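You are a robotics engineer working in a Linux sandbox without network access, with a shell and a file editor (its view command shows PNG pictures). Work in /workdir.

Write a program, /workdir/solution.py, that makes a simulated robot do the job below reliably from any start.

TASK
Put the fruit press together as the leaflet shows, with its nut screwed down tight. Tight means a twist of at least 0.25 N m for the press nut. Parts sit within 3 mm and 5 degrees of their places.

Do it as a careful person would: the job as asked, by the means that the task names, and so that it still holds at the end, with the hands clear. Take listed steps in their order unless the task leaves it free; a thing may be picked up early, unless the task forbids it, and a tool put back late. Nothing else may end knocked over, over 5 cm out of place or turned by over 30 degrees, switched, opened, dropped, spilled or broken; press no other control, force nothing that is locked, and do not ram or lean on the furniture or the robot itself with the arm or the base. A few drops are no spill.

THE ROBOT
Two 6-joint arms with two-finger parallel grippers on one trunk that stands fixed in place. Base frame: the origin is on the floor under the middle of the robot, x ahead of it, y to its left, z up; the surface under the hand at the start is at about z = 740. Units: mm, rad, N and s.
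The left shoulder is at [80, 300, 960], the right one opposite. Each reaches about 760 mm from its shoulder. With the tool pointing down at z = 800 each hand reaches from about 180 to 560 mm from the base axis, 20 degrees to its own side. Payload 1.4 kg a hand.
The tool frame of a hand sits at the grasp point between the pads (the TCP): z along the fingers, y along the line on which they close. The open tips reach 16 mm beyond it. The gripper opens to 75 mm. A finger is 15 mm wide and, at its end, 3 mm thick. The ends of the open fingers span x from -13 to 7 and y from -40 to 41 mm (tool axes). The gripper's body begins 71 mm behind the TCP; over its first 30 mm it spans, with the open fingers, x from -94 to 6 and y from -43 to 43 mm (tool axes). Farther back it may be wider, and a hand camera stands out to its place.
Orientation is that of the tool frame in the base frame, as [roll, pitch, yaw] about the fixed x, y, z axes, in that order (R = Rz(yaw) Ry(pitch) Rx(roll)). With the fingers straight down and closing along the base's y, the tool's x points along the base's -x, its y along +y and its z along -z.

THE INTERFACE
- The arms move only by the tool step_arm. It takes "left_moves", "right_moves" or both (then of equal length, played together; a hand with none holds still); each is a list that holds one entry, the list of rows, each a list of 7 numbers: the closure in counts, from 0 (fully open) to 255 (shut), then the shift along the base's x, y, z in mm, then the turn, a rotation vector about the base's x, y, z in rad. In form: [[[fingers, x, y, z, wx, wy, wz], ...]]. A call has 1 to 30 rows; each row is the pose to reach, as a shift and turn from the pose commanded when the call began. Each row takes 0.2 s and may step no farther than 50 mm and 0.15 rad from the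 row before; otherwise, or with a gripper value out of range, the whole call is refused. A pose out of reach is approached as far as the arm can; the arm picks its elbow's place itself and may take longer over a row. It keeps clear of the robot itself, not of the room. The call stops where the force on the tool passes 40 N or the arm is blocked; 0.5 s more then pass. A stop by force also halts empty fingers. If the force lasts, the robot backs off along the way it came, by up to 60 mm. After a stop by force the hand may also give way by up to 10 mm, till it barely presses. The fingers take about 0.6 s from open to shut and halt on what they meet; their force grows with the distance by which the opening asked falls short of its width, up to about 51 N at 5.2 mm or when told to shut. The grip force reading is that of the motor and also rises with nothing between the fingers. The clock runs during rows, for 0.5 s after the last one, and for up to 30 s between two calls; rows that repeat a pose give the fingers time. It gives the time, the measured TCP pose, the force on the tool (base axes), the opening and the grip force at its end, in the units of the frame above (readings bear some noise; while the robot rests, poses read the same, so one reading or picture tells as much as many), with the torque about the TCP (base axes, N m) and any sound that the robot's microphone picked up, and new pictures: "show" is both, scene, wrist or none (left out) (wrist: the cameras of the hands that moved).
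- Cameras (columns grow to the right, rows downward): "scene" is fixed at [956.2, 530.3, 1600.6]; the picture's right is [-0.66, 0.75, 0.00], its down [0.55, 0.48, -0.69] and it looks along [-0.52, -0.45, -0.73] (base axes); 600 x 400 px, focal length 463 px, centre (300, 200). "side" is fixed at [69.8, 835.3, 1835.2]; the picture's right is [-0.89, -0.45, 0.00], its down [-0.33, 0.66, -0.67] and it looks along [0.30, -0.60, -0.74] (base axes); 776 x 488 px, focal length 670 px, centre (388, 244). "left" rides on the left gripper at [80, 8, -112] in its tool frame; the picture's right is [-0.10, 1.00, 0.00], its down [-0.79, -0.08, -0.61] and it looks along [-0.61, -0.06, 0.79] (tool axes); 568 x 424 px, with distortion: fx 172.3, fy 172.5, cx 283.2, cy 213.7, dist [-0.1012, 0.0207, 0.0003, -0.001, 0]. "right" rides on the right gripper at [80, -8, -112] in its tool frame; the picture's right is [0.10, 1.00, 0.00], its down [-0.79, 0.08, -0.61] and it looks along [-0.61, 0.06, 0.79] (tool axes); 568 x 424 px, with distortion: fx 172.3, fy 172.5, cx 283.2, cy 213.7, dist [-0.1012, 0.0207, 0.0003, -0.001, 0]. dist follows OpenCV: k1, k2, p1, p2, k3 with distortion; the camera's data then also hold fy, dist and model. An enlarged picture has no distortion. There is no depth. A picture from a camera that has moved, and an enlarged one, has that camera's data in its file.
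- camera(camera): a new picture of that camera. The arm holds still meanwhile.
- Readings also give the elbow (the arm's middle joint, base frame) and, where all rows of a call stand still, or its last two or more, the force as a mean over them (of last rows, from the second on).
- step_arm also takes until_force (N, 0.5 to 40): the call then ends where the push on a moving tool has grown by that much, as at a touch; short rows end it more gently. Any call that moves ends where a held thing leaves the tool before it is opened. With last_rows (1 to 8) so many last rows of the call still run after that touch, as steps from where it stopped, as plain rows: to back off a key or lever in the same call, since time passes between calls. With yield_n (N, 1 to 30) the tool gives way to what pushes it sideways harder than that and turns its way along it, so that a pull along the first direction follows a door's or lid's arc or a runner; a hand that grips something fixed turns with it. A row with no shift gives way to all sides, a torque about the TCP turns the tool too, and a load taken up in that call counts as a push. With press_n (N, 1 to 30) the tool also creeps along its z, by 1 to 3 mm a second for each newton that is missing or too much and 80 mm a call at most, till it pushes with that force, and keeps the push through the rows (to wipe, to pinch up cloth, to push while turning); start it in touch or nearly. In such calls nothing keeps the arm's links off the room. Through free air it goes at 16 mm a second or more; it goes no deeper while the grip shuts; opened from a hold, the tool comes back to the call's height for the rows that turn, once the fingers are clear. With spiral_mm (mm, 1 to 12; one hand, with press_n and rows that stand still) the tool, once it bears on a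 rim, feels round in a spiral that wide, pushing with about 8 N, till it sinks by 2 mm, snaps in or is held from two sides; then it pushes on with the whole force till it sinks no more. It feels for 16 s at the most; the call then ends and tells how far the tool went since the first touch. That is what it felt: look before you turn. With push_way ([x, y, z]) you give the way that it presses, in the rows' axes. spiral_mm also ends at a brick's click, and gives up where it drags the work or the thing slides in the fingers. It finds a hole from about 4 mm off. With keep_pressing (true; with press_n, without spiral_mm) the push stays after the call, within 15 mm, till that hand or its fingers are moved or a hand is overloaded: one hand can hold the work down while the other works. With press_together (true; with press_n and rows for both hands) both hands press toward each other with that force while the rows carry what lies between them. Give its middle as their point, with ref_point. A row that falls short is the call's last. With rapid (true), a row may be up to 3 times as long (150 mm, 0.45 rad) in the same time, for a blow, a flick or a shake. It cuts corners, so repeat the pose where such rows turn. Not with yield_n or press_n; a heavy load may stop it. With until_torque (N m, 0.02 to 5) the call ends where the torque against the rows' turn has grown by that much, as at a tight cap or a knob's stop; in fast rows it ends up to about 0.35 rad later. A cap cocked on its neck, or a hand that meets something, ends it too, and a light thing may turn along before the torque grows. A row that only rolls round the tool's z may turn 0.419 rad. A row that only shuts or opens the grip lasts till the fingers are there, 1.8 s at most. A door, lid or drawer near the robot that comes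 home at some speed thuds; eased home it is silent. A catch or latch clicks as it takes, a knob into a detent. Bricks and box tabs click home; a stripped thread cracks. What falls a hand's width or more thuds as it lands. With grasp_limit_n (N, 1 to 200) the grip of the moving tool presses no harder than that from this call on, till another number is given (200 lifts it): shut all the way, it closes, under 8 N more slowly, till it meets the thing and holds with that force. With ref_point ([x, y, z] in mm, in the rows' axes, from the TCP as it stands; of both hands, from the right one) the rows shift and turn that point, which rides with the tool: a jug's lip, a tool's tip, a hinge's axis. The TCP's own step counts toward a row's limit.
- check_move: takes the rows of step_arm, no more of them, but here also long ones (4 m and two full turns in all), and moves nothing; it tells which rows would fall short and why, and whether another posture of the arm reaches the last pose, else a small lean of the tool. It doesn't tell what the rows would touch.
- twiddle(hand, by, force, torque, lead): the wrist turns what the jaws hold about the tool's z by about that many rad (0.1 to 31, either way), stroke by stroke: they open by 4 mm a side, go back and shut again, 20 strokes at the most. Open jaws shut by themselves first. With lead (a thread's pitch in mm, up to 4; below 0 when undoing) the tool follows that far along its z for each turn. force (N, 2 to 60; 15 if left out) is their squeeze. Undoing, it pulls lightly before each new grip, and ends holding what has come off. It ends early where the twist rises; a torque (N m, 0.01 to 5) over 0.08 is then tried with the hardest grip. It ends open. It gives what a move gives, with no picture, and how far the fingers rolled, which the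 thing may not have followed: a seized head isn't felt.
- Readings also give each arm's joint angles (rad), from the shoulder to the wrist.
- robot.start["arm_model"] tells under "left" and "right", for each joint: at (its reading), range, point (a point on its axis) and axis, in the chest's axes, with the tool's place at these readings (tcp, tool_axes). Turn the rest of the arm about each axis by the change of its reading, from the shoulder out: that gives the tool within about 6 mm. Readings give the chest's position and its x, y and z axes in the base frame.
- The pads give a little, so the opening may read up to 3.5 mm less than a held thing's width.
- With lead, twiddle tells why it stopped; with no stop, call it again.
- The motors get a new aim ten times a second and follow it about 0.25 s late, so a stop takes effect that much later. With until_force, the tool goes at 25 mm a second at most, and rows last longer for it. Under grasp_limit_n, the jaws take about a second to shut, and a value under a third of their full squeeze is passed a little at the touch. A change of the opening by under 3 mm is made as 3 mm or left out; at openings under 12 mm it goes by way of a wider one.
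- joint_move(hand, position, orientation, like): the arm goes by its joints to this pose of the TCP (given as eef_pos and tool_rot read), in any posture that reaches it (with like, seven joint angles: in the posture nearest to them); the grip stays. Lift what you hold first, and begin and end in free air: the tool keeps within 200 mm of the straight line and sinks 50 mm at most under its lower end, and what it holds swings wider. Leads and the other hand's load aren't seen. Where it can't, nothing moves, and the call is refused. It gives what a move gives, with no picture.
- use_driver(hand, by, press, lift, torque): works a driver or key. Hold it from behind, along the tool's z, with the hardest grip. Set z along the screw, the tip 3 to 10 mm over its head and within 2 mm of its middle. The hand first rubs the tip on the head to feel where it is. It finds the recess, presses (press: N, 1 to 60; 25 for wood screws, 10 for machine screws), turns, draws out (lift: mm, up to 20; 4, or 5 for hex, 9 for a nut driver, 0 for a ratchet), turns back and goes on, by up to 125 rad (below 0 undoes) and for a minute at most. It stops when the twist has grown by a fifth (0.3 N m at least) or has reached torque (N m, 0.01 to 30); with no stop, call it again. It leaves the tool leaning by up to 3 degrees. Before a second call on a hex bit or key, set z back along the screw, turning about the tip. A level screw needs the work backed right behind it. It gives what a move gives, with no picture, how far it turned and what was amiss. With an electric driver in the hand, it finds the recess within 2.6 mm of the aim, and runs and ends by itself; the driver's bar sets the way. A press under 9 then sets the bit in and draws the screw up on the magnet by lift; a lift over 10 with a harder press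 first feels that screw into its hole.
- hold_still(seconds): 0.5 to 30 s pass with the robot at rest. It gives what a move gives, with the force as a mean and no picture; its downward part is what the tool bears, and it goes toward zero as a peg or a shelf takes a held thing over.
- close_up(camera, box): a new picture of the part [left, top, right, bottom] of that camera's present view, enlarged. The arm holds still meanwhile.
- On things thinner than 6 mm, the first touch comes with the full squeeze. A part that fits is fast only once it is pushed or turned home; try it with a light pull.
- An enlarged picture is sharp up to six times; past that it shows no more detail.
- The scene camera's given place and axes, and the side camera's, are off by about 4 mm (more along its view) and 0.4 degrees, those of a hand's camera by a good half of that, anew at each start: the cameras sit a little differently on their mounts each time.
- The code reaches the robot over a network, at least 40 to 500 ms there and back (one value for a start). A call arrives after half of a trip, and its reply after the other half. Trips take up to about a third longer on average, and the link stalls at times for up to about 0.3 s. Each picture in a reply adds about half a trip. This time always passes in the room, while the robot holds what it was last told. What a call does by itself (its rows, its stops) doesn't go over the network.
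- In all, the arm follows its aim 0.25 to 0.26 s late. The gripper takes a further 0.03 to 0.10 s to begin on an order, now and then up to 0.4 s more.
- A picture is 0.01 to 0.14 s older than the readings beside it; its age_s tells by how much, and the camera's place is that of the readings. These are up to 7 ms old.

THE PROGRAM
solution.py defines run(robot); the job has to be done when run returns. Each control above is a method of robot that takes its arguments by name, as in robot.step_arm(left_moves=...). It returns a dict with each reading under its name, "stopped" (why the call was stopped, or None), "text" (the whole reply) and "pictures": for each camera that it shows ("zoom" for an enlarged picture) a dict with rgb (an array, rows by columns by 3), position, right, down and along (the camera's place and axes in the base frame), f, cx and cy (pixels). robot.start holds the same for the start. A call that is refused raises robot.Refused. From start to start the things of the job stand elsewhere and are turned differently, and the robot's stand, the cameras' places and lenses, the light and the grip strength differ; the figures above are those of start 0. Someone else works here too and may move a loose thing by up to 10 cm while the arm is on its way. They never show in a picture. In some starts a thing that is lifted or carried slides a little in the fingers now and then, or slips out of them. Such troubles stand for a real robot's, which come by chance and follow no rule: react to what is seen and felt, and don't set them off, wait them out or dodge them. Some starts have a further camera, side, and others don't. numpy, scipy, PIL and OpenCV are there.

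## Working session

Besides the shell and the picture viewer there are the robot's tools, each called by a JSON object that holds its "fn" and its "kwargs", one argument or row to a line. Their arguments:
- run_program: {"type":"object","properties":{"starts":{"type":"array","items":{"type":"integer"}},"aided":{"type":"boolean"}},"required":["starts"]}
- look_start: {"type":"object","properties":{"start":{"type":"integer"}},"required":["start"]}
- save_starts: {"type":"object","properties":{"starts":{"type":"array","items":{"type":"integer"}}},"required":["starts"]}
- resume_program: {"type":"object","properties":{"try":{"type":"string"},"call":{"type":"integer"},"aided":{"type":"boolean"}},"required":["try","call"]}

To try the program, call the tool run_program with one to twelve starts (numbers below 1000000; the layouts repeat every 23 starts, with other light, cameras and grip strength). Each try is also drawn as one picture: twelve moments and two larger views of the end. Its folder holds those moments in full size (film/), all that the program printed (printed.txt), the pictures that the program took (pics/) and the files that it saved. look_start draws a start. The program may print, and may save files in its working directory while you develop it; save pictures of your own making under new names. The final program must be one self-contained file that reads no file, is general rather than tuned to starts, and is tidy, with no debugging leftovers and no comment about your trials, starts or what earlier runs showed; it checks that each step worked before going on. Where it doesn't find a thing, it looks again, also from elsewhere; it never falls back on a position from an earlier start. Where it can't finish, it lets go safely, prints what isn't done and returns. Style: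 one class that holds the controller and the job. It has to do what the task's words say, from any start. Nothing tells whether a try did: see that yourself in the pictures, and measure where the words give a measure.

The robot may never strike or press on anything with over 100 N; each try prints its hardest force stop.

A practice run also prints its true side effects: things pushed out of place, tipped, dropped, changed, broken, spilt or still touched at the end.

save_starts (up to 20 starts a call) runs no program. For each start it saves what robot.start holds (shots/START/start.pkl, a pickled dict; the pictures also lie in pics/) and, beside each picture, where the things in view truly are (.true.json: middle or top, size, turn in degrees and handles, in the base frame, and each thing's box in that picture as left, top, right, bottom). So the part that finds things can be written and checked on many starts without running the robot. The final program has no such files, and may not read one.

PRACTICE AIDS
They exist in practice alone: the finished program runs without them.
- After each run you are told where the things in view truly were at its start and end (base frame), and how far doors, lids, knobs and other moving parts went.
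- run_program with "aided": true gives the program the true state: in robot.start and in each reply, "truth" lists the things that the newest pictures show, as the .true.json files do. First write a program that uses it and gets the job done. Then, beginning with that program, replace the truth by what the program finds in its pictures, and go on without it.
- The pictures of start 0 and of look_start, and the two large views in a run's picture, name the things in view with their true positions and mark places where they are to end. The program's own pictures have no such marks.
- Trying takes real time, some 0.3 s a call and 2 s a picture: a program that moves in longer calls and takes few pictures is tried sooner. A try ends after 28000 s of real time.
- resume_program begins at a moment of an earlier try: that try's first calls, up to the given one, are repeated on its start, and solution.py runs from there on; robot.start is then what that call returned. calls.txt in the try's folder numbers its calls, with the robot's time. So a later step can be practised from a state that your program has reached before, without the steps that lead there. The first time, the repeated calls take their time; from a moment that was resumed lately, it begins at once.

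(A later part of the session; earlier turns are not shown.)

```bash
cd /workdir && cat src/d_vision.py
```

```text
# ------------------------------------------------------------------------------------------------------ vision

def new_view(picture):
    """A picture as a pinhole view: colours, lens and the camera's pose."""
    rgb, f = picture['rgb'], picture['f']
    centre = np.array([picture['cx'], picture['cy']]) - 0.5
    if picture.get('dist') is not None:
        lens, straight = (np.array([[f, 0, centre[0]], [0, fy, centre[1]], [0, 0, 1]]) for fy in (picture['fy'], f))
        rgb = cv2.undistort(rgb, lens, np.array(picture['dist'], float), None, straight)
    axes = Rotation.from_matrix(np.column_stack([picture['right'], picture['down'], picture['along']])).as_matrix()
    return SimpleNamespace(rgb=cv2.GaussianBlur(rgb.astype(np.float32), (0, 0), 0.7), f=f, centre=centre,
                           size=np.array(rgb.shape[1::-1]), camera=pose(picture['position'], axes), slopes={},
                           screens=[])


def project(view, points):
    P = apply(inv(view.camera), points)
    return view.centre + view.f * P[..., :2] / np.maximum(P[..., 2:], 1e-3), P[..., 2]


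def sample(image, uv):
    flat = uv.reshape(-1, 2).astype(np.float32)
    padded = np.vstack([flat, np.zeros((1000 - len(flat) % 1000, 2), np.float32)]).reshape(-1, 1000, 2)
    got = cv2.remap(image, padded, None, cv2.INTER_LINEAR, borderMode=cv2.BORDER_REPLICATE)
    return got.reshape(-1, *image.shape[2:])[:len(flat)].reshape(uv.shape[:-1] + image.shape[2:])


def first_hits(view, rays, shapes):
    """Distance, face normal and look of what the view's rays meet first: the bench, an arm or a (shape, pose) pair."""
    eye = view.camera[:3, 3]
    reach = (BENCH_Z - eye[2]) / np.minimum(rays[:, 2], -1e-6)
    normal, look = np.tile(UP, (len(rays), 1)), np.full(len(rays), BENCH)
    for shape, T in shapes + view.screens:
        t, n, seen = cast(shape, (eye - T[:3, 3]) @ T[:3, :3], rays @ T[:3, :3])
        nearer = t < reach
        reach[nearer], normal[nearer], look[nearer] = t[nearer], n[nearer] @ T[:3, :3].T, seen[nearer]
    return reach, normal, look


def visible_edges(view, shape, T, others):
    """The marks of a shape at T that the view shows among other (shape, pose) pairs, each with its place in the
    picture, the way out across it, and the change of colour to be expected that way."""
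    eye, R = view.camera[:3, 3], T[:3, :3]
    marks, looks = marks_from(shape, apply(inv(T), eye))
    P, tangent, n1, n2 = apply(T, marks[:, 0]), marks[:, 1] @ R.T, marks[:, 2] @ R.T, marks[:, 3] @ R.T
    ray = unit(P - eye)
    f1, f2 = -(n1 * ray).sum(1), -(n2 * ray).sum(1)
    swap = (f2 > f1)[:, None]
    n1, n2, f1, f2 = np.where(swap, n2, n1), np.where(swap, n1, n2), np.maximum(f1, f2), np.minimum(f1, f2)
    uv, depth = project(view, P)
    keep = (f1 > 0.02) & (depth > 20) & (uv > 4).all(1) & (uv < view.size - 5).all(1)
    keep &= (np.abs((tangent * ray).sum(1)) < 0.97) & (((n1 * n2).sum(1) < 0.8) | (f2 < 0))
    index = np.nonzero(keep)[0]
    P, uv, tangent, n1, n2, f2, ray, looks = (a[keep] for a in (P, uv, tangent, n1, n2, f2, ray, looks))
    beyond = np.cross(tangent, n1)
    across = unit(np.cross(tangent, ray))
    across *= np.sign((across * beyond).sum(1) * (beyond * n2).sum(1))[:, None]
    aim = P + 0.5 * np.where((f2 > 0)[:, None], unit(n1 + n2), across) - eye
    reach, normal, look = first_hits(view, unit(aim), [(shape, T)] + others)
    crease = f2 > 0.03
    normal[crease], look[crease] = n2[crease], looks[crease]
    change = LOOKS[look] - LOOKS[looks]
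    change[:, 0] += 0.6 * (np.maximum(normal[:, 2], -0.3) - np.maximum(n1[:, 2], -0.3))
    strength = np.sqrt(change ** 2 @ TRUST)
    hidden = (reach < np.linalg.norm(aim, axis=1) - np.where(crease, 0.3, 1.6)) & (look != BENCH)
    keep = ~hidden & (strength > 0.2)
    index, P, uv, across, tangent, change, strength = (a[keep] for a in (index, P, uv, across, tangent, change, strength))
    way = unit(project(view, P + 0.5 * tangent)[0] - uv)[:, ::-1] * [1, -1]
    way *= np.sign((way * (project(view, P + 0.5 * across)[0] - uv)).sum(1, keepdims=True))
    return SimpleNamespace(index=index, local=marks[index, 0], uv=uv, way=way,
                           weights=change * TRUST / (strength * (0.1 + 0.15 * strength))[:, None])


def pixel_motion(view, points, origin):
    """How points move in the picture (n x 2 x 6) when they are twisted about the origin."""
    Q = apply(inv(view.camera), points)
    slant = np.concatenate([np.tile(np.eye(2), (len(Q), 1, 1)), -(Q[:, :2] / Q[:, 2:])[..., None]], 2)
    shift = slant @ view.camera[:3, :3].T * (view.f / Q[:, 2])[:, None, None]
    return np.concatenate([shift, np.cross((points - origin)[:, None], shift)], 2)


def edge_peaks(view, edges, span):
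    """Places within span pixels across each edge that show its change of colour, and how well (0 to 1)."""
    way = edges.way[:, None]
    line = edges.uv[:, None] + np.arange(-span - 2, span + 3)[:, None] * way
    colours = sum(sample(view.rgb, line + s * way[..., ::-1] * [1, -1]) for s in (-2, 0, 2)) / 3
    mean = cv2.blur(colours, (13, 1), borderType=cv2.BORDER_REPLICATE)[:, 1:-1] + 12
    slope = np.einsum('nkc,nc->nk', (colours[:, 2:] - colours[:, :-2]) / mean, edges.weights @ CHANNELS)
    a, b, c = slope[:, :-2], slope[:, 1:-1], slope[:, 2:]
    places = np.arange(-span, span + 1) + np.clip(0.5 * (a - c) / np.minimum(a - 2 * b + c, -1e-6), -0.5, 0.5)
    return places, np.where((b >= a) & (b > c) & (b > 0.15), b ** 2 / (b ** 2 + 0.5), 0)


def nearest_peaks(places, scores, expected, spread):
    weights = scores * np.exp(-0.5 * ((places - expected[:, None]) / spread) ** 2)
    total = weights.sum(1)
    return (weights * places).sum(1) / np.maximum(total, 1e-9), total / (total + 0.15)


def agreement(view, edges, uv, blur):
    """For each placing uv (placings x marks x 2) of the edges, how well the blurred picture bears them out."""
    if blur not in view.slopes:
        shades = cv2.GaussianBlur(np.log(view.rgb + 12) @ CHANNELS.T.astype(np.float32), (0, 0), blur)
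        view.slopes[blur] = [cv2.Sobel(shades, -1, 1 - k, k) * (blur / 8) for k in (0, 1)]
    slope = sum(np.einsum('pnc,nc->pn', sample(view.slopes[blur][k], uv), edges.weights * edges.way[:, k:k + 1])
                for k in (0, 1))
    slope = np.maximum(slope, 0) ** 2
    return (slope / (slope + 0.5)).mean(1)


def thinned(edges, most):
    keep = np.linspace(0, len(edges.uv) - 1, min(most, len(edges.uv))).astype(int)
    return SimpleNamespace(**{key: value[keep] for key, value in vars(edges).items()})


def rough_fit(views, shape, T, cov, others):
    """The likeliest pose of a shape within its doubt, by trying many in ever narrower rounds."""
    root = np.linalg.cholesky(cov)
    seen = [(view, thinned(visible_edges(view, shape, T, others), 200)) for view in views]
    seen = [(view, e, pixel_motion(view, apply(T, e.local), T[:3, 3]) @ root) for view, e in seen if len(e.uv) > 5]
    if not seen:
        return T
    pixels = np.concatenate([motion.reshape(-1, 6) for _, _, motion in seen])
    power, ways = np.linalg.eigh(pixels.T @ pixels * 2 / len(pixels))
    power = np.sqrt(np.maximum(power, 1e-9))
    rng = np.random.default_rng(0)
    best = np.zeros((1, 6))
    for blur, reach in ((8, np.inf), (4, 8), (2, 4)) if power.max() > 16 else ((4, np.inf), (2, 4)):
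        draws = rng.normal(size=(3000 if reach == np.inf else 1200, 6)) * np.minimum(1.3, reach / power) @ ways.T
        draws = np.vstack([best, best[rng.integers(len(best), size=len(draws))] + draws])
        scores = sum(agreement(view, e, e.uv + np.einsum('nak,pk->pna', motion, draws), blur)
                     for view, e, motion in seen) / len(seen) - 0.003 * (draws ** 2).sum(1)
        best = draws[np.argsort(-scores)[:20]]
    return twist(T, root @ best[0])


def fit(views, shape, prior, cov, others, rough=True):
    """Fits a shape to the edges in the views. Gives its pose, what the edges tell about that pose (information), the
    share of its marks that they bear out (support) and the count of those in view."""
    T = rough_fit(views, shape, prior, cov, others) if rough else prior
    stiffness = np.linalg.inv(cov)
    information, support = np.zeros((6, 6)), np.zeros(0)
    for span, spreads in ((12, (5, 4, 3)), (7, (3, 2, 2)), (4, (1.5, 1.2, 1.2, 1.2))):
        seen = [(view, visible_edges(view, shape, T, others)) for view in views]
        seen = [(view, e, edge_peaks(view, e, span)) for view, e in seen if len(e.uv) > 3]
        for spread in np.repeat(spreads, 2) if seen else ():
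            rows, misses, support = [], [], []
            for view, e, peaks in seen:
                points = apply(T, e.local)
                expected = ((project(view, points)[0] - e.uv) * e.way).sum(1)
                found, weight = nearest_peaks(*peaks, expected, spread)
                rows.append(np.einsum('na,nak->nk', e.way, pixel_motion(view, points, T[:3, 3])))
                misses.append(found - expected)
                support.append(weight)
            rows, misses, support = np.vstack(rows), np.concatenate(misses), np.concatenate(support)
            weighted = rows.T * support / (2 * spread) ** 2
            information = weighted @ rows
            T = twist(T, np.linalg.solve(information + stiffness, 1.3 * weighted @ misses - stiffness @ offset(T, prior)))
    return SimpleNamespace(pose=T, information=information, support=support.sum() / (len(support) + 3),
                           count=len(support))


def in_frame(view, points):
    uv, depth = project(view, points)
    return (depth > 20) & (uv > 0).all(-1) & (uv < view.size).all(-1)


def colour_match(view, shape, T, shifts):
    """For each shift of a shape, the share of its solids at which the view shows their colour."""
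    probes = slice(None, None, len(shape.looks) // 12 + 1)
    tints = LOOKS[shape.looks, 1:][probes]
    seen = sample(view.tints, project(view, apply(T, packed(shape)[1][probes]) + shifts[:, None])[0])
    return (np.linalg.norm(seen - tints, axis=2) < np.maximum(0.65 * np.linalg.norm(tints, axis=1), 0.22)).mean(1)


def search(views, part, rest, places, most):
    """Likely poses of a part that rests (a pose on the bench) at any turn near one of the places, the best first."""
    count = int(np.ceil(2 * np.pi * part.size / part.turns / 15))
    cells = np.unique(places // 180, axis=0, return_inverse=True)[1].ravel()
    for view in views:
        view.tints = cv2.blur(np.log(view.rgb + 8) @ CHANNELS[1:].T.astype(np.float32), (3, 3))
        view.tints -= np.median(sample(view.tints, project(view, places)[0]), 0).clip(-0.15, 0.15)
    found = []
    for cell, yaw in product(np.unique(cells), 2 * np.pi / part.turns * np.arange(count) / count):
        T, shifts = standing(yaw=yaw) @ rest, places[cells == cell]
        scores = np.zeros(len(shifts))
        for view in views:
            match = colour_match(view, part.shape, T, shifts) * in_frame(view, apply(T, part.middle) + shifts)
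            keep = match > 0.55
            if keep.any():
                near = shifts[keep].mean(0)
                edges = thinned(visible_edges(view, part.shape, shifted(T, near), []), 90)
                if len(edges.uv) > 10:
                    blur = np.clip(round(4 * view.f / np.linalg.norm(near - view.camera[:3, 3])), 2, 8)
                    uv = project(view, apply(T, edges.local) + shifts[keep][:, None])[0]
                    scores[keep] += agreement(view, edges, uv, blur) * match[keep]
        found += [(scores[i], shifted(T, shifts[i])) for i in np.argsort(-scores)[:6] if scores[i] > 0]
    return distinct(part, [T for _, T in sorted(found, key=lambda item: -item[0])], most)


def colour_gauge(view, part, others):
    """A function that tells for sets of points how much better (-1 to 1) a part there would explain the view's
    colours than the known things do."""
    pixels = np.mgrid[1:view.size[0] - 1:3, 1:view.size[1] - 1:3].transpose(1, 2, 0)
    flat = pixels.reshape(-1, 2)
    reach, _, look = first_hits(view, unit(level((flat - view.centre) / view.f, 1)) @ view.camera[:3, :3].T, others)
    shades = np.log(sample(cv2.blur(view.rgb, (3, 3)), flat) + 8) @ CHANNELS.T
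    shades -= np.median(shades - LOOKS[look], 0)
    own, known, weights = LOOKS[part.shape.looks[0]], LOOKS[look], TRUST * [0.5, 1, 1]
    gain = np.minimum((shades - known) ** 2 @ weights, 1) - (shades - own) ** 2 @ weights
    gain = (gain / (np.minimum((own - known) ** 2 @ weights, 1) + 0.2)).clip(-1, 1)

    def gauge(points):
        cells = np.moveaxis(project(view, points)[0] // 3, -1, 0).clip(-1, 1000).astype(int)
        index = np.ravel_multi_index(cells, pixels.shape[:2], 'clip')
        shown = in_frame(view, points) & (np.linalg.norm(points - view.camera[:3, 3], axis=-1) < reach[index] + 2)
        return (gain[index] * shown).mean(-1)

    return gauge


def search_tumbled(gauge, part, places, most):
    """Likely poses of a part in any attitude over the places, by a colour gauge, the best first."""
    rng = np.random.default_rng(0)
    points = np.vstack([places + height * UP for height in range(4, 170, 6)])
    points = points[np.argsort(-gauge(points[:, None]))[:400]]
    R = Rotation.random(8000, random_state=0).as_matrix()
    middles = rng.choice(points, len(R)) + np.einsum('nab,nb->na', R, part.middle - rng.choice(part.core, len(R)))

    def scores(middles, R):
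        core = middles[..., None, :] + (part.core - part.middle) @ np.swapaxes(R, -1, -2)
        return gauge(core) - np.maximum(BENCH_Z - core[..., 2].min(-1), 0) / 50

    keep = np.argsort(-scores(middles, R))[:40]
    middles, R = middles[keep], R[keep]
    for spread in np.geomspace(8, 1, 12):
        steps = rng.normal(size=(2, 40, 50, 3)) * spread * np.linspace(0, 1, 50)[:, None]
        middles = middles[:, None] + steps[0]
        R = Rotation.from_rotvec(steps[1].reshape(-1, 3) / 20).as_matrix().reshape(40, 50, 3, 3) @ R[:, None]
        best = np.arange(40), scores(middles, R).argmax(1)
        middles, R = middles[best], R[best]
    return distinct(part, pose(middles - R @ part.middle, R)[np.argsort(-scores(middles, R))], most)


def likeness(part, T, S):
    """Of the poses in which a part looks as it does at T, the one nearest to S."""
    likes = T @ part.likes
    return likes[np.argmax((likes[:, :3, :3] * S[:3, :3]).sum((1, 2)))]


def apart(part, T, S):
    """The twist of a part's middle from the pose S to T, or to its likeness."""
    return offset(likeness(part, T, S) @ pose(part.middle), S @ pose(part.middle))


def distinct(part, poses, most):
    chosen = []
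    for T in poses:
        if len(chosen) < most and all(np.linalg.norm(apart(part, T, S) * [1, 1, 1, 50, 50, 50]) > 16 for S in chosen):
            chosen.append(T)
    return chosen
```

```bash
cd /workdir && cat src/e_job.py
```

```text
# --------------------------------------------------------------------------------------------------------- job

HOVER, LIFT = 40.0, 30.0  # over a grip: where the hand looks from, and how far it lifts straight up
SET_DOWN = np.outer([25, 6], UP)  # the approach to a spot on the bench
TWIST = 750.0  # N mm, put on the nut: well over what counts as tight, as the joints' friction takes its share
GOOD = 2.6  # the merit of a grip that needs no better
FOUND, SURE = 0.42, 0.58  # the least support of a fit that is believed: where a thing is expected, and elsewhere


Thing = make_dataclass('Thing', ['part', 'pose', ('placed', bool, False), ('lost', bool, False),
                                 ('moved', bool, False), ('failures', tuple, ())], eq=False)


class PressAssembler:
    """Drives the arms and cameras, and puts the press together. A step that fails raises RuntimeError."""

    def __init__(self, robot):
        self.robot, self.troubles = robot, (RuntimeError, robot.Refused)
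        self.errors = np.r_[np.zeros(9), ARM_TYPICAL, ARM_TYPICAL]
        self.cov = np.diag(np.r_[30, 30, 0.1, [4] * 3, [0.005] * 3, ARM_SPREAD, ARM_SPREAD] ** 2)
        self.arms = {hand: SimpleNamespace(closure=0, bias=np.zeros(6), held=None, astray=True, axial=False)
                     for hand in SIDE}
        self.read(robot.start)
        self.lenses = {name: robot.start['pictures'][name] for name in ('scene', *SIDE)}
        self.mounts = {name: new_view(lens).camera for name, lens in self.lenses.items()}
        for hand, arm in self.arms.items():
            arm.aim = arm.read
            self.mounts[hand] = inv(arm.read) @ self.mounts[hand]
        self.things, self.base, self.bench, self.working = [], None, None, None

    # ---- state

    def read(self, reply):
        for hand, arm in self.arms.items():
            arm.read = pose(reply[hand + '_eef_pos'], Rotation.from_euler('xyz', reply[hand + '_tool_rot']).as_matrix())
            arm.joints, arm.opening = inverse(hand, arm.read), reply[hand + '_opening']
            arm.force = np.array(reply[hand + '_ft_force'])

    def load(self, hand):
        held = self.arms[hand].held
        return held.part.mass if held else 0.0

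    def posture(self, hand, errors=None):
        """The true joint angles."""
        arm, errors = self.arms[hand], self.errors if errors is None else errors
        return true_joints(hand, arm.joints, inverse(hand, arm.aim), self.load(hand), errors[ARM[hand]])

    def tool(self, hand, errors=None):
        """Where the tool truly is."""
        errors = self.errors if errors is None else errors
        return forward(hand, self.posture(hand, errors), errors[ARM[hand]])

    def tool_for(self, hand, q):
        return forward(hand, q, self.errors[ARM[hand]])

    def posture_for(self, hand, T):
        return inverse(hand, np.asarray(T), self.errors[ARM[hand]])

    def room(self, hand, q):
        return room(q - self.errors[ARM[hand]][OFFSETS])

    def spare(self, hand, tools):
        """How far tool poses stay within the joints' ranges."""
        return self.room(hand, self.posture_for(hand, tools))

    def add(self, part, T):
        self.things.append(Thing(part, T))
        return self.things[-1]

    def move_held(self):
        for hand, arm in self.arms.items():
            if arm.held:
                arm.held.pose = self.tool(hand) @ arm.hold

    def shapes(self, *but):
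        return [(thing.part.shape, thing.pose) for thing in self.things if thing not in but and not thing.lost]

    def obstacles(self, *but):
        things = [(thing.part.solid, thing.pose) for thing in self.things if thing not in but]
        shift = np.mean([self.errors[ARM[hand]][MOUNT] for hand in SIDE], 0)
        return things + [(TRUNK, pose(shift + BENCH_Z * UP))]

    def in_press(self, thing):
        skin = apply(inv(self.base.pose) @ thing.pose, thing.part.skin)
        return np.hypot(*skin.mean(0)[:2]) < 125 and skin[:, 2].min() > 30

    def slots(self, part):
        """Each place for a part in the stands: the stand, the pose, and the thing that is in it, if any."""
        for kind_of_stand, content, places in STANDS:
            for stand, place in product(self.things, places if content is part else ()):
                if stand.part is kind_of_stand:
                    T = stand.pose @ place
                    inside = [thing for thing in self.things if thing.part is part and not thing.lost
                              and np.linalg.norm(apart(part, thing.pose, T) * [1, 1, 2, 60, 60, 30]) < 15]
                    yield stand, T, (inside or [None])[0]

    def contents(self, stand):
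        """What a stand holds: each thing, and its place in the stand."""
        return {thing: inv(stand.pose) @ likeness(part, T, thing.pose)
                for _, part, _ in STANDS for other, T, thing in self.slots(part) if thing and other is stand}

    def with_contents(self, thing):
        """The kind of a thing; of a stand, with what it holds."""
        contents = self.contents(thing)
        return loaded(thing.part, next(iter(contents)).part, contents.values()) if contents else thing.part

    def relocate(self, thing, T):
        for content, place in self.contents(thing).items():
            content.pose = T @ (inv(thing.pose) @ content.pose if content.moved else place)
        thing.pose, thing.lost = T, False

    # ---- moving

    def play(self, hand, aims, **options):
        """Sends the arm through the aims. Gives the reason why it was stopped, if it was."""
        arm, before, stopped = self.arms[hand], self.arms[hand].read, None
        aims = [T for a, b in zip([arm.aim] + aims, aims) for T in between(a, b, 48, 0.145)]
        for first in range(0, len(aims), 30):
            rows = [[arm.closure, *offset(T, arm.aim).tolist()] for T in aims[first:first + 30]]
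            reply = self.robot.step_arm(**{hand + '_moves': [rows]}, **options)
            self.read(reply)
            stopped = reply['stopped'] or ('out of reach' if 'out of reach' in reply['text'] else None)
            arm.aim = arm.read if stopped else aims[first:first + 30][-1]
            if stopped:
                arm.astray = True
                break
        rest = np.arange(len(self.errors))[ARM[hand]][REST]
        kept = np.exp(-np.linalg.norm(arm.read[:3, 3] - before[:3, 3]) / 100)
        self.errors[rest] *= kept
        self.cov[rest] *= kept
        self.cov[:, rest] *= kept
        self.cov[rest, rest] += (1 - kept ** 2) * ARM_SPREAD[REST] ** 2
        self.move_held()
        return stopped

    def follow(self, hand, postures, push=(0, 0, 0), free=True):
        """Leads the tool through true postures, one a row, making up for the arm's errors, its lag and its load.
        push: a force to be put on what the tool meets. free: the way is clear, so a miss tells of a bias."""
        arm, errors, load = self.arms[hand], self.errors[ARM[hand]], self.load(hand)
        last, travel, aims = self.posture(hand), 0, []
        for q in postures:
            last, travel, reading = q, 0.6 * travel + q - last, q - errors[OFFSETS]
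            reading += q - true_joints(hand, reading, reading, load, errors)
            point = apply(forward(hand, q), apply(arm.hold, arm.held.part.middle) if arm.held else PAD)
            give = joint_torques(hand, q, point, push - load * GRAVITY) / STIFFNESS
            aim = reading + LAG * travel / (np.abs(travel) + LAG_ONSET) + give + arm.bias
            aims.append(forward(hand, within_range(aim)))
        stopped = self.play(hand, aims)
        if arm.held and arm.opening < max(arm.width - 2.5, arm.width / 2):
            thing, arm.held = arm.held, None
            thing.pose, thing.lost = shifted(thing.pose, (BENCH_Z - thing.pose[2, 3]) * UP), True
            raise RuntimeError(f'the {thing.part.name} slipped out of the fingers')
        if stopped:
            raise RuntimeError(f'the {hand} arm was stopped: {stopped}')
        if free:
            arm.bias = (arm.bias + 0.3 * (postures[-1] - self.posture(hand)).clip(-0.02, 0.02)).clip(-0.04, 0.04)

    def glide(self, hand, T, pace=10.0, **options):
        """Moves the tool straight to a pose, by pace mm a row."""
        self.follow(hand, self.posture_for(hand, between(self.tool(hand), T, pace, 0.05)), **options)

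    def servo(self, hand, T, point, tolerance):
        """Glides to a pose again and again, till a point in the tool's frame has got there. Tells whether it came near."""
        arm, bias = self.arms[hand], self.arms[hand].bias
        for _ in range(6):
            miss = np.linalg.norm((apply(self.tool(hand), point) - apply(T, point)) * [1, 1, 0.6])
            if miss < tolerance:
                break
            self.glide(hand, T)
        if miss > tolerance + 3:
            arm.bias = bias
        return miss <= tolerance + 3

    def set_fingers(self, hand, opening):
        """Notes the opening for the rows to come."""
        self.arms[hand].closure = int(np.clip(round(255 * (1 - opening / 75)), 0, 255))

    def move_fingers(self, hand, opening):
        self.set_fingers(hand, opening)
        self.play(hand, [self.arms[hand].aim] * 2)

    def hazard(self, hand, ways):
        """For straight ways in joint space (ways x steps x 6): their cost, and the clearance at each step."""
        arm = self.arms[hand]
        balls = gripper_balls(round(max(arm.opening, 75 * (1 - arm.closure / 255))))
        if arm.held:
            balls = np.vstack([balls, level(apply(arm.hold, arm.held.part.skin), 0.5)])
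        tools = self.tool_for(hand, ways)
        centres = placed_balls(tools.reshape(-1, 4, 4), balls)
        clear = clearance(centres, balls[:, 3], self.obstacles(arm.held)).reshape(ways.shape[:2])
        cost = 1 + np.maximum(22 - clear, 0) ** 2 / 25 + 150 * np.maximum(2 - clear, 0)
        if self.base:
            zone = clearance(centres, balls[:, 3], [(LEAFLET_ZONE, self.base.pose)]).reshape(ways.shape[:2])
            cost += np.maximum(10 - zone, 0) / 4
        return cost.mean(1) * np.linalg.norm((ways[:, -1] - ways[:, 0]) * LEVERS, axis=1), clear

    def exits(self, hand, q):
        """The cheapest ways out of a posture into the open: (cost, posture) pairs."""
        sideways = [r * about(2, yaw)[:, 0] for r in (45, 100) for yaw in np.arange(8) * np.pi / 4]
        shifts = np.array([side + up * UP for side in [np.zeros(3)] + sideways for up in (0, 45)])
        ends = self.posture_for(hand, shifted(self.tool_for(hand, q), shifts))
        ends = np.vstack([ends - [0, back, 0, 0, 0, 0] for back in (0, 0.1, 0.2, 0.35)])[1:]
        ends = ends[self.room(hand, ends) > 0.02]
        costs, clear = self.hazard(hand, np.linspace(q, ends, 9, axis=1))
        best = np.argsort(costs + 25 * (30 - clear[:, -1]))[:6]
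        high = np.argsort(costs - 3 * forward(hand, ends)[:, 2, 3])[:4]
        return [(0.0, q)] + [(costs[i], ends[i]) for i in {*best, *high}]

    def route(self, hand, goal):
        """Postures, one a row, that lead to the goal well clear of everything, and slowly where it is tight."""
        start = self.posture(hand)

        def line(a, b):
            return np.linspace(a, b, int(np.linalg.norm((b - a) * LEVERS) / 12) + 2)

        options = []
        for (out, a), (back, b) in product(self.exits(hand, start), self.exits(hand, goal)):
            for middle in ([], [(a + b) / 2 - [0, 0.25, -0.1, 0, 0, 0]], [(a + b) / 2 - [0, 0.5, -0.4, 0, 0, 0]]):
                corners = np.array([a, *middle, b])
                if not middle or self.room(hand, middle[0]) > 0:
                    options.append((out + back + np.linalg.norm(np.diff(corners, axis=0) * LEVERS, axis=1).sum(),
                                    out + back, corners))
        least, best = np.inf, None
        for bound, cost, corners in sorted(options, key=lambda option: option[0])[:150]:
            if bound > 0.9 * least:
                break
            cost += sum(self.hazard(hand, line(a, b)[None])[0][0] for a, b in zip(corners, corners[1:]))
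            if cost < least:
                least, best = cost, [start, *corners, goal]
        way = np.vstack([line(a, b) for a, b in zip(best, best[1:])])
        steps = np.linalg.norm(np.diff(way, axis=0) * LEVERS, axis=1)
        gone = np.r_[0, np.cumsum(steps)]
        pace = np.minimum(1.6 * self.hazard(hand, way[None])[1][0], 12 + 0.5 * np.minimum(gone, gone[-1] - gone)).clip(8, 42)
        rows = np.r_[0, np.cumsum(steps / pace[1:])]
        return np.column_stack([np.interp(np.linspace(0, rows[-1], int(rows[-1]) + 2)[1:], rows, q) for q in way.T])

    def travel(self, hand, T):
        """Takes the tool to a pose, after parking the other arm."""
        if self.working not in (None, hand):
            self.park(self.working)
        self.working = hand
        self.find_aim(hand)
        self.follow(hand, self.route(hand, self.posture_for(hand, T)))

    def find_aim(self, hand):
        """Sets the commanded pose anew where it isn't known, as at the start and after a stop."""
        arm = self.arms[hand]
        if arm.astray:
            T = forward(hand, (arm.joints - [0, 0.02, 0, 0, 0, 0]).clip(JOINT_LOW + 0.03, JOINT_HIGH - 0.03))
            angles = Rotation.from_matrix(T[:3, :3]).as_euler('xyz')
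            with suppress(self.robot.Refused):
                self.read(self.robot.joint_move(hand=hand, position=T[:3, 3].tolist(), orientation=angles.tolist()))
                arm.aim, arm.astray = T, False

    def park(self, hand):
        """Folds an arm away to its side, where it hides the least from the scene camera."""
        eye = self.mounts['scene'][:3, 3]
        rays = unit(self.work_area(60) - eye)
        postures = [np.array([SIDE[hand] * turn, -0.05, 1.65, 1.4, 0, 0]) for turn in (0.9, 1.3, 1.7, 2.1)]
        hidden = [np.isfinite(cast(arm_shape(hand, q), eye, rays)[0]).mean() + 0.02 * abs(q[0]) for q in postures]
        self.find_aim(hand)
        self.follow(hand, self.route(hand, postures[np.argmin(hidden)]))
        self.working = None

    # ---- seeing

    def camera_pose(self, camera, errors):
        if camera == 'scene':
            return twist(self.mounts[camera], errors[SCENE])
        seat = errors[ARM[camera]][SEAT]
        return self.tool(camera, errors) @ self.mounts[camera] @ pose(seat[:3], rot(seat[3:]))

    def look(self, camera, points):
        """An enlarged view of the points."""
        lens, T = self.lenses[camera], self.camera_pose(camera, self.errors)
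        size, P = np.array(lens['rgb'].shape[1::-1]), apply(inv(T), points)
        slant = P[:, :2] / np.maximum(P[:, 2], 0.5 * np.linalg.norm(P[:, :2], axis=1))[:, None]
        k1, k2 = lens.get('dist', (0, 0))[:2]
        off_axis = (slant ** 2).sum(1, keepdims=True)
        uv = ([lens['cx'], lens['cy']] + lens['f'] * slant * (1 + k1 * off_axis + k2 * off_axis ** 2)).clip(0, size)
        half = size / 2 * np.clip(((np.ptp(uv, axis=0) + 10) / size).max(), 1 / 6, 0.9)
        middle = ((uv.min(0) + uv.max(0)) / 2).clip(half, size - half)
        box = np.r_[middle - half, middle + half].tolist()
        view = new_view(self.robot.close_up(camera=camera, box=box)['pictures']['zoom'])
        view.name, view.camera = camera, T
        for hand, arm in self.arms.items():
            view.screens.append((gripper_shape(round(arm.opening)), self.tool(hand)))
            if hand != camera:
                view.screens.append((arm_shape(hand, self.posture(hand)), np.eye(4)))
        return view

    def press_pose(self, errors):
        return standing(errors[0], errors[1], BENCH_Z, errors[2])

    def learn(self, view, shape, place, others):
        """Fits a landmark, whose pose place() gives, and corrects the errors by it, as a Kalman filter does."""
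        taken = np.r_[PRESS, ARM.get(view.name, SCENE)]

        def seen(errors):
            return view.camera @ inv(self.camera_pose(view.name, errors)) @ place(errors)

        def slopes(errors):
            here, J = seen(errors), np.zeros((6, len(errors)))
            for i in taken:
                J[:, i] = offset(seen(errors + 1e-5 * (np.arange(len(errors)) == i)), here) / 1e-5
            return here, J, J @ self.cov @ J.T + doubt(0.15, 0.15, 0.0005, 0.0005)

        here, J, spread = slopes(self.errors)
        found = fit([view], shape, here, spread, others)
        if found.support < FOUND or found.count < 30:
            return False
        errors = self.errors
        for again in (False, True, True):
            if again:
                here, J, spread = slopes(errors)
            errors = self.errors + self.cov @ J.T @ np.linalg.solve(spread, offset(found.pose, here) + J @ (errors - self.errors))
        gain = J @ self.cov
        self.cov = self.cov - gain.T @ found.information @ np.linalg.solve(np.eye(6) + spread @ found.information, gain)
        self.cov = (self.cov + self.cov.T) / 2
        change = self.press_pose(errors) @ inv(self.press_pose(self.errors))
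        self.errors = errors
        for thing in self.things:
            thing.pose = change @ thing.pose
        self.move_held()
        view.camera = self.camera_pose(view.name, errors)
        return True

    def look_at_press(self, hand, points):
        """Views of the points from the hand and from the scene camera, each set right by the base in it."""
        base = apply(self.base.pose, BASE.skin)
        near = base[np.linalg.norm((base - points.mean(0))[:, :2], axis=1) < 85]
        views = []
        for camera, landmark in (('scene', base), (hand, near)):
            views.append(self.look(camera, np.vstack([points, landmark])))
            self.learn(views[-1], BASE.shape, self.press_pose, self.shapes(self.base))
        for view in views:
            view.camera = self.camera_pose(view.name, self.errors)
        return views

    def work_area(self, step):
        """Places on the bench where things may be: around the press, or before the robot till that is found."""
        if self.base:
            return apply(self.base.pose, level(np.mgrid[-230:290:step, -480:480:step].reshape(2, -1).T, 0))
        return level(np.mgrid[300:720:step, -500:600:step].reshape(2, -1).T, BENCH_Z)

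    def viewpoint(self, hand, target, distance, slant, swing):
        """A tool pose whose camera sees the target from about so far, so much off the vertical, and so far round."""
        bearing = bearing_of(hand, target)
        wishes = np.array(list(product(distance * np.array([1, 1.15, 1.3, 1.6, 2]), np.arange(0.2, 1.2, 0.1),
                                       swing * np.array([1, 0.7, 0.4, 0]))))
        far, slants, swings = wishes.T
        eyes = target - far[:, None] * tool_turn(bearing + swings, slants)[:, :, 2]
        R = tool_turn(bearing + swings, slants - 0.15)
        tools = pose(eyes - R @ self.mounts[hand][:3, 3], R)
        balls = gripper_balls(75)
        fine = (self.spare(hand, tools) > 0.12) & (tools[:, 2, 3] > BENCH_Z + 165)
        fine &= clearance(placed_balls(tools, balls), balls[:, 3], self.obstacles()) > 25
        if not fine.any():
            raise RuntimeError(f'the {hand} hand finds no place to look from')
        misfit = np.abs((wishes - [distance, slant, swing]) / [150, 0.4, 0.6]).sum(1)
        return tools[np.argmin(np.where(fine, misfit, np.inf))]

    def nearest_hand(self, points):
        return min(SIDE, key=lambda hand: np.linalg.norm(points.mean(0) - SHOULDER[hand]))

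    def find(self, part, sights, count=1):
        """Up to count poses at which a part stands on the bench. sights: pairs of views and places that they show."""
        fits = []
        for views, places in sights:
            places = places[clearance(places[:, None] + 6 * UP, np.zeros(1), self.obstacles()) > 3]
            for T in search(views, part, part.rests[0], places, 3 + 3 * count):
                each = [fit([view], part.shape, T, doubt(5, 2, 0.008, 0.1), self.shapes(), False) for view in views]
                counts = np.array([found.count for found in each])
                best = max(each, key=lambda found: found.support * np.sqrt(found.count))
                support = np.array([found.support for found in each]) @ counts / (counts.sum() + 10)
                fits.append(((support + best.support) / 2, standing(*best.pose[:2, 3], BENCH_Z, yaw_of(best.pose))))
        poses = []
        for support, T in sorted(fits, key=lambda item: -item[0]):
            free = unhindered(part, T, self.obstacles() + [(part.solid, S) for S in poses])
            if support > SURE and free and all(np.linalg.norm(offset(T, S)[:3]) > 20 for S in poses):
                poses.append(T)
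        return poses[:count]

    def view_from_above(self, hand, points, slant, swing):
        self.set_fingers(hand, 75)
        self.travel(hand, self.viewpoint(hand, points.mean(0), 250 + 0.3 * np.ptp(points, axis=0).max(), slant, swing))
        return self.look(hand, points)

    def find_base(self):
        for camera in ('scene', 'left', 'right'):
            area = self.work_area(8)
            view = self.look(camera, area) if camera == 'scene' else self.view_from_above(camera, area, 0.6, 0)
            for T in self.find(BASE, [([view], area)]):
                view = self.look(camera, apply(T, 1.3 * BASE.skin))
                found = max((fit([view], BASE.shape, S, doubt(4, 4, 0.02, 0.05), []) for S in T @ turned(30)),
                            key=lambda found: found.support)
                self.errors[PRESS] = *found.pose[:2, 3], yaw_of(found.pose)
                if self.learn(view, BASE.shape, self.press_pose, []):
                    self.base = self.add(BASE, self.press_pose(self.errors))
                    return
        raise RuntimeError('the base is not to be found')

    def calibrate(self, hand):
        """Learns an arm's errors from views of the base from several sides, and of its own fingers."""
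        self.set_fingers(hand, 40)
        learnt = 0
        for distance, slant, swing in ((330, 0.6, 0), (300, 0.5, 0.7), (280, 0.8, -0.7), (300, 0.4, -0.3), (350, 0.8, 0.3)):
            self.travel(hand, self.viewpoint(hand, apply(self.base.pose, 60 * UP), distance, slant, swing))
            view = self.look(hand, apply(self.base.pose, (1.1 if learnt else 1.4) * BASE.skin))
            learnt += self.learn(view, BASE.shape, self.press_pose, self.shapes(self.base))
            if learnt == 3:
                return
        raise RuntimeError(f'the {hand} camera does not make out the base')

    def learn_fingers(self, hand):
        fingers = gripper_shape(round(self.arms[hand].opening))
        view = self.look(hand, apply(self.tool(hand), fingers.marks[:, 0]))
        view.screens = []
        self.learn(view, fingers, lambda errors: self.tool(hand, errors), self.shapes())
```

```bash
cd /workdir && sed -n 1,260p src/f_job.py
```

```text
    def survey(self):
        """Finds the stands and all loose parts, on either side of the press."""
        area = self.work_area(7)
        local = apply(inv(self.base.pose), area)
        sides = [local[:, 1] >= 0, local[:, 1] < 0]
        if self.working:
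            self.park(self.working)
        overviews = [self.look('scene', np.vstack([area[side], area[side] + 100 * UP])) for side in sides]
        wanted = [[loaded(*STANDS[0], 2), 2], [BLOCK, 2], [PLATE, 2], [loaded(*STANDS[1], 2), 1], [NUT, 1], [COLLAR, 1],
                  [HOOP, 1]]
        for zone, slant, swing in ((local[:, 0] < 90, 0.3, 0), (local[:, 0] > -50, 0.6, 0), (local[:, 0] < 0, 0.3, 0.6),
                                   (local[:, 0] > -150, 0.5, -0.6)):
            sights = []
            for overview, side in sorted(zip(overviews, sides), key=lambda pair: self.nearest_hand(area[pair[1]]) != self.working):
                view = self.view_from_above(self.nearest_hand(area[side]), area[side & zone], slant, swing)
                self.learn(view, BASE.shape, self.press_pose, self.shapes(self.base))
                sights.append(([overview, view], area[side]))
            for overview in overviews:
                overview.camera = self.camera_pose('scene', self.errors)
            for entry in wanted:
                part, count = entry
                for T in self.find(part, sights, count) if count else ():
                    entry[1] -= 1
                    for piece, place in getattr(part, 'pieces', [(part, np.eye(4))]):
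                        self.add(piece, T @ place)
            if not any(count for _, count in wanted):
                self.bench = np.vstack([apply(thing.pose, thing.part.skin) for thing in self.things])
                return
        raise RuntimeError('not to be found: ' + ', '.join(part.name for part, count in wanted if count))

    def make_out(self, thing, views, places, guesses):
        """Seeks a thing in the views: at the guesses, resting on the bench, or tumbled. Tells whether it is found."""
        part, others = self.with_contents(thing), self.shapes(thing, *self.contents(thing))
        gauges = [colour_gauge(view, part, others) for view in views]

        def gauge(points):
            return np.mean([one(points) for one in gauges], 0)

        resting = [T for rest in part.rests for T in search(views, part, rest, places, 4)]
        options = [(T, doubt(2.5, 1.5, 0.015, 0.05), 0.04) for T in [*guesses, *resting]]
        options += [(T, doubt(3, 3, 0.08, 0.08), 0) for T in search_tumbled(gauge, part, places, 8)]
        best = SURE
        for T, spread, bonus in options:
            found = fit(views, part.shape, T, spread, others)
            score = found.support * found.count / (found.count + 10) + 0.3 * gauge(apply(found.pose, part.core)) + bonus
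            if score > best and unhindered(part, found.pose, others):
                best = score
                self.relocate(thing, found.pose)
        return not thing.lost

    def hunt(self, thing, place):
        """Looks for a thing that isn't where it should be: from several sides, and ever farther around."""
        area = self.work_area(5)
        distances = np.linalg.norm((area - apply(thing.pose, thing.part.middle))[:, :2], axis=1)
        for radius in (140, 280, 1000):
            places, views = area[distances < radius], []
            points = np.vstack([places, places + 100 * UP])
            for slant, swing in ((0.55, 0.8), (0.55, -0.8), (0.25, 0)):
                views.append(self.view_from_above(self.nearest_hand(places), points, slant, swing))
                self.learn(views[-1], BASE.shape, self.press_pose, self.shapes(self.base))
                if swing <= 0:
                    views.append(self.look('scene', points))
                    if self.make_out(thing, views, places, [thing.pose, self.base.pose @ place]):
                        return
        raise RuntimeError(f'the {thing.part.name} is lost')

    # ---- planning

    def rate(self, part, poses, tools, openings, stops, obstacles, wanted):
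        """For each hand and wanted grip on a part: its merit (0 where it won't do) in the best of the poses, and that
        pose. stops() gives the poses that the tool has to pass on its way to where it grips."""
        merit, wanted = np.zeros((len(poses), 2, len(tools))), np.broadcast_to(wanted, (2, len(tools)))
        for side, hand in enumerate(SIDE):
            for opening in np.unique(openings[wanted[side]]):
                where, grip = np.nonzero(np.tile(wanted[side] & (openings == opening), (len(poses), 1)))
                ways, balls = np.array(stops(poses[where] @ tools[grip], grip)), gripper_balls(opening)
                spare = self.spare(hand, ways).min(0)
                clear = np.where((spare > 0.03) & (np.abs(ways[0, :, 2, 1]) < 0.75), 5.0, -1.0)
                for way in ways:
                    fine = clear > -0.5
                    least = clearance(placed_balls(way[fine], balls), balls[:, 3], obstacles, 5, bench=4)
                    clear[fine] = np.minimum(clear[fine], least)
                worth = 1.5 + np.minimum(spare / 0.2, 1) + 0.3 * clear - part.grips.costs[grip] / 2
                merit[where, side, grip] = np.maximum(worth, 0.1) * (clear > -0.5)
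        return SimpleNamespace(merit=merit.max(0), poses=poses[merit.argmax(0)])

    def ways_to_take(self, thing, T, wanted=True):
        part = thing.part
        return self.rate(part, T @ part.likes, part.grips.comes, part.grips.spans,
                         lambda tools, grip: [over(tools, height, part.grips.axial[grip]) for height in (0, 20, HOVER)],
                         self.obstacles(thing), wanted)

    def ways_to_leave(self, thing, poses, shifts, wanted=True):
        part = thing.part
        ways = self.rate(part, np.vstack([T @ turned(part.fits) for T in poses]), part.grips.holds,
                         np.minimum(part.grips.widths + GAP_TO_LEAVE, 75),
                         lambda tools, _: [tools, *shifted(tools, shifts[:, None])], self.obstacles(thing), wanted)
        ways.shifts = shifts
        return ways

    def ways_to_place(self, thing, place):
        T = self.base.pose @ place
        return self.ways_to_leave(thing, [T], thing.part.approach @ T[:3, :3].T)

    def best_plan(self, thing, takes, leaves):
        """The best hand and grip that serve both to take a thing and to leave it. Grips that have failed count less."""
        grips = thing.part.grips
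        merits = np.sqrt(takes.merit * leaves.merit) * [[1.03 if hand == self.working else 1] for hand in SIDE]
        for failed in thing.failures:
            merits[failed.side, grips.comes[:, :3, 2] @ failed.come[:3, 2] > 0.97] *= 0.85
        side, grip = np.unravel_index(merits.argmax(), merits.shape)
        return SimpleNamespace(thing=thing, side=side, hand=list(SIDE)[side], grip=grip, merit=merits.max(),
                               come=grips.comes[grip], start=takes.poses[side, grip], shifts=leaves.shifts,
                               end=inv(self.base.pose) @ leaves.poses[side, grip], final=False, nudge=False)

    def free_slots(self, thing):
        return [T for _, T, inside in self.slots(thing.part) if inside in (None, thing)]

    def free_spots(self, thing, rests, most):
        """Poses in which a thing may rest on the bench for a while, in a mixed order that favours the near ones."""
        part, here = thing.part, apply(thing.pose, thing.part.middle)
        outline = cv2.convexHull(self.bench[:, :2].astype(np.float32))
        places = [p for p in level(here[:2] + np.mgrid[-315:316:35, -315:316:35].reshape(2, -1).T, BENCH_Z)
                  if cv2.pointPolygonTest(outline, tuple(p[:2]), True) > 25]
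        yaws = np.arange(0, 2 * np.pi / part.turns, np.pi / 6)
        poses = np.reshape([standing(*p, yaw) @ rest for p, yaw, rest in product(places, yaws, rests)], (-1, 4, 4))
        skins = placed_balls(poses, part.skin) + UP
        poses = poses[clearance(skins, np.zeros(len(part.skin)), self.obstacles(thing), bench=100) > 12]
        order = np.linalg.norm(poses[:, :2, 3] - here[:2], axis=1) * np.random.default_rng(0).uniform(0.2, 1, len(poses))
        return list(poses[np.argsort(order)[:most]])

    def relay(self, direct, takes, leaves):
        """A plan that sets a thing down where a hand can take it on from, if that beats the direct plan."""
        thing, part, slots = direct.thing, direct.thing.part, self.free_slots(direct.thing)
        fallen = abs(thing.pose[2, 2]) < 0.9
        rests = part.rests[1 if slots else 0:None if fallen else 1]
        spots = [(T, part.approach) for T in slots] + [(T, SET_DOWN) for T in self.free_spots(thing, rests, 300)]
        best, merit = direct, 1.15 * direct.merit
        utmost = 2 * np.sqrt(min(takes.merit.max(), leaves.merit.max()))
        for count, (T, shifts) in enumerate(spots):
            if merit >= min(GOOD + 0.8 - count / 60, 0.88 * utmost) and (merit > 0 or utmost == 0):
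                break
            first = self.best_plan(thing, takes, self.ways_to_leave(thing, [T], shifts, takes.merit > 0))
            if first.merit > merit:
                onward = self.best_plan(thing, self.ways_to_take(thing, T, leaves.merit > 0), leaves)
                if onward.merit > merit:
                    best, merit = first, min(first.merit, onward.merit)
        return best

    def plan_for(self, thing, takes, place):
        """The next move that brings a thing to a place, or nearer to that; its merit is 0 if there is none."""
        leaves = self.ways_to_place(thing, place)
        plan = self.best_plan(thing, takes, leaves)
        plan.final = True
        plan.nudge = thing.part.slides and self.sits(thing, place, 8)
        if plan.merit < GOOD and not plan.nudge:
            plan = self.relay(plan, takes, leaves)
        if plan.merit == 0 and abs(thing.pose[2, 2]) < 0.99:
            slots = self.free_slots(thing)
            upright = slots or self.free_spots(thing, thing.part.rests[:1], 12) or [thing.pose]
            leaves = self.ways_to_leave(thing, upright, thing.part.approach if slots else SET_DOWN)
            plan = self.relay(self.best_plan(thing, takes, leaves), takes, leaves)
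        return plan

    def choose(self, loose, places):
        """A plan to bring one of the loose things to the first of the places, such that the other places find things
        too. A thing that has given trouble goes first."""
        takes = [self.ways_to_take(thing, thing.pose) for thing in loose]
        leaves = [self.ways_to_place(loose[0], place) for place in places]
        merits = np.array([[self.best_plan(*pair, leave).merit for pair in zip(loose, takes)] for leave in leaves])
        merits[0] = 2 * merits[0] + [20 * bool(thing.failures) for thing in loose]
        merits[0, linear_sum_assignment(merits, maximize=True)[1][0]] = np.inf
        for index in np.argsort(-merits[0])[:3]:
            plan = self.plan_for(loose[index], takes[index], places[0])
            if plan.merit > 0:
                return plan
        raise RuntimeError(f'no hand can bring the {loose[0].part.name} to its place')

    # ---- handling

    def locate(self, hand, thing):
        """Measures where a thing is, from over it. A stand that holds it is easier to make out, and comes first."""
        skin, spread = apply(thing.pose, thing.part.skin), doubt(4, 1.5, 0.03 if thing.failures else 0.01, 0.06)
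        if self.in_press(thing):
            views, spread = self.look_at_press(hand, skin), doubt(2, 2, 0.03, 0.04)
        else:
            views = [self.look(hand, np.vstack([skin + shift for shift in 14 * np.vstack([np.eye(3), -np.eye(3)])]))]
        needed = FOUND
        for stand in [stand for stand, _, inside in self.slots(thing.part) if inside is thing]:
            found = fit(views, self.with_contents(stand).shape, stand.pose, doubt(4, 1.5, 0.005, 0.03),
                        self.shapes(stand, *self.contents(stand)))
            if found.support < 0.85 * FOUND:
                stand.lost = True
                raise RuntimeError(f'the {stand.part.name} is not where it was')
            self.relocate(stand, found.pose)
            spread, needed = (doubt(1.5, 0.3, 0.015, 0.03), 0.25) if thing.moved else (doubt(0.3, 0.3, 0.004, 0.01), 0)
        found = fit(views, thing.part.shape, thing.pose, spread, self.shapes(thing))
        if found.support < needed and found.count > 15:
            thing.lost = True
            raise RuntimeError(f'the {thing.part.name} is not where it was')
        thing.pose = found.pose

    def take(self, plan):
        """Grips a thing and, unless it is only to be nudged, lifts it."""
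        hand, thing, arm, grips = plan.hand, plan.thing, self.arms[plan.hand], plan.thing.part.grips
        shallow = pose((thing.part.drop + 1.5) * plan.nudge * UP)
        thing.pose, arm.axial = plan.start, grips.axial[plan.grip]
        self.set_fingers(hand, grips.spans[plan.grip])
        self.travel(hand, over(thing.pose @ plan.come, HOVER, arm.axial))
        self.locate(hand, thing)
        T = thing.pose @ shallow @ plan.come
        self.servo(hand, over(T, HOVER - 8, arm.axial), PAD, 3)
        self.glide(hand, over(T, 3, arm.axial))
        thing.lost = thing.moved = True
        if not self.servo(hand, T, PAD, 1.5):
            raise RuntimeError(f'the fingers do not get around the {thing.part.name}')
        if apply(T, FINGERTIP)[:, 2].min() < BENCH_Z + 4 and thing.part is STRAINER:
            self.glide(hand, shifted(T, -4 * UP), free=False)
        self.move_fingers(hand, 0)
        width = grips.widths[plan.grip]
        if not max(width - 4.5, 1) < arm.opening < width + 3:
            raise RuntimeError(f'the fingers missed the {thing.part.name}')
        # Closing centres the part and squares it to the pads; the rest of the tool's miss stays in the hold.
        miss = offset(inv(T @ pose(PAD)) @ self.tool(hand) @ pose(PAD), np.eye(4)) * [1, 0, 1, 0, 1, 0]
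        arm.hold = pose(PAD) @ inv(twist(np.eye(4), miss)) @ inv(shallow @ grips.holds[plan.grip] @ pose(PAD))
        arm.held, arm.first_hold, arm.width, arm.plan, thing.lost = thing, arm.hold, arm.opening, plan, False
        if not plan.nudge:
            skins = apply(thing.pose, thing.part.skin) + np.arange(2, LIFT + 1, 2)[:, None, None] * UP
            headroom = clearance(skins, np.zeros(skins.shape[1]), [(BASE.solid, self.base.pose)])
            tight = headroom < np.minimum(headroom[0] - 1, 1.9)
            rise = max(2 * tight.argmax() - 3, 4) if tight.any() and not self.in_press(thing) else LIFT
            self.glide(hand, over(self.tool(hand), rise, arm.axial), 8)
        arm.axial = False

    def examine_hold(self, hand, wary):
        """Measures how the held thing lies in the fingers. If wary, it believes only in a slide that is plain to see."""
        arm, thing = self.arms[hand], self.arms[hand].held
        points = apply(thing.pose, thing.part.skin)
        views = self.look_at_press(hand, points) if self.in_press(thing) else [self.look(hand, points)]
        T, lever = self.tool(hand), np.eye(6)
        lever[:3, 3:] = np.cross(arm.first_hold[:3, 3] - PAD, np.eye(3))
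        arm.hold, best = arm.first_hold, FOUND
        for slide, swing in (thing.part.give, (3.5, 0.07), (8, 0.2)):
            spread = np.kron(np.eye(2), T[:3, :3]) @ lever * [slide, 0.5, slide, 0.008, swing, 0.015]
            found = fit(views, thing.part.shape, T @ arm.first_hold, spread @ spread.T, self.shapes(thing))
            if found.support > best:
                arm.hold = inv(T) @ found.pose
            best = max(best, found.support + (0.1 if wary else 0.02), SURE * wary)
        self.move_held()

    def jiggle(self, hand, T, radius, force):
        """Presses down and feels round in a spiral, out to that radius and back."""
        turns = np.arange(0, 3 + radius / 2, 1 / 7)[1:]
        radii = radius * np.minimum(turns / (turns[-1] - 0.5), 2 * (turns[-1] - turns))
        circle = about(2, 2 * np.pi * turns)[..., 0] * radii[:, None]
        self.follow(hand, self.posture_for(hand, shifted(T, circle)), push=-force * UP, free=False)

    def lower(self, hand, target, height):
        """Lowers the held thing from that height into its guides. Tells whether it went home."""
        arm, searches = self.arms[hand], [(3, 3), (6.5, 3), (4, 7)]
```

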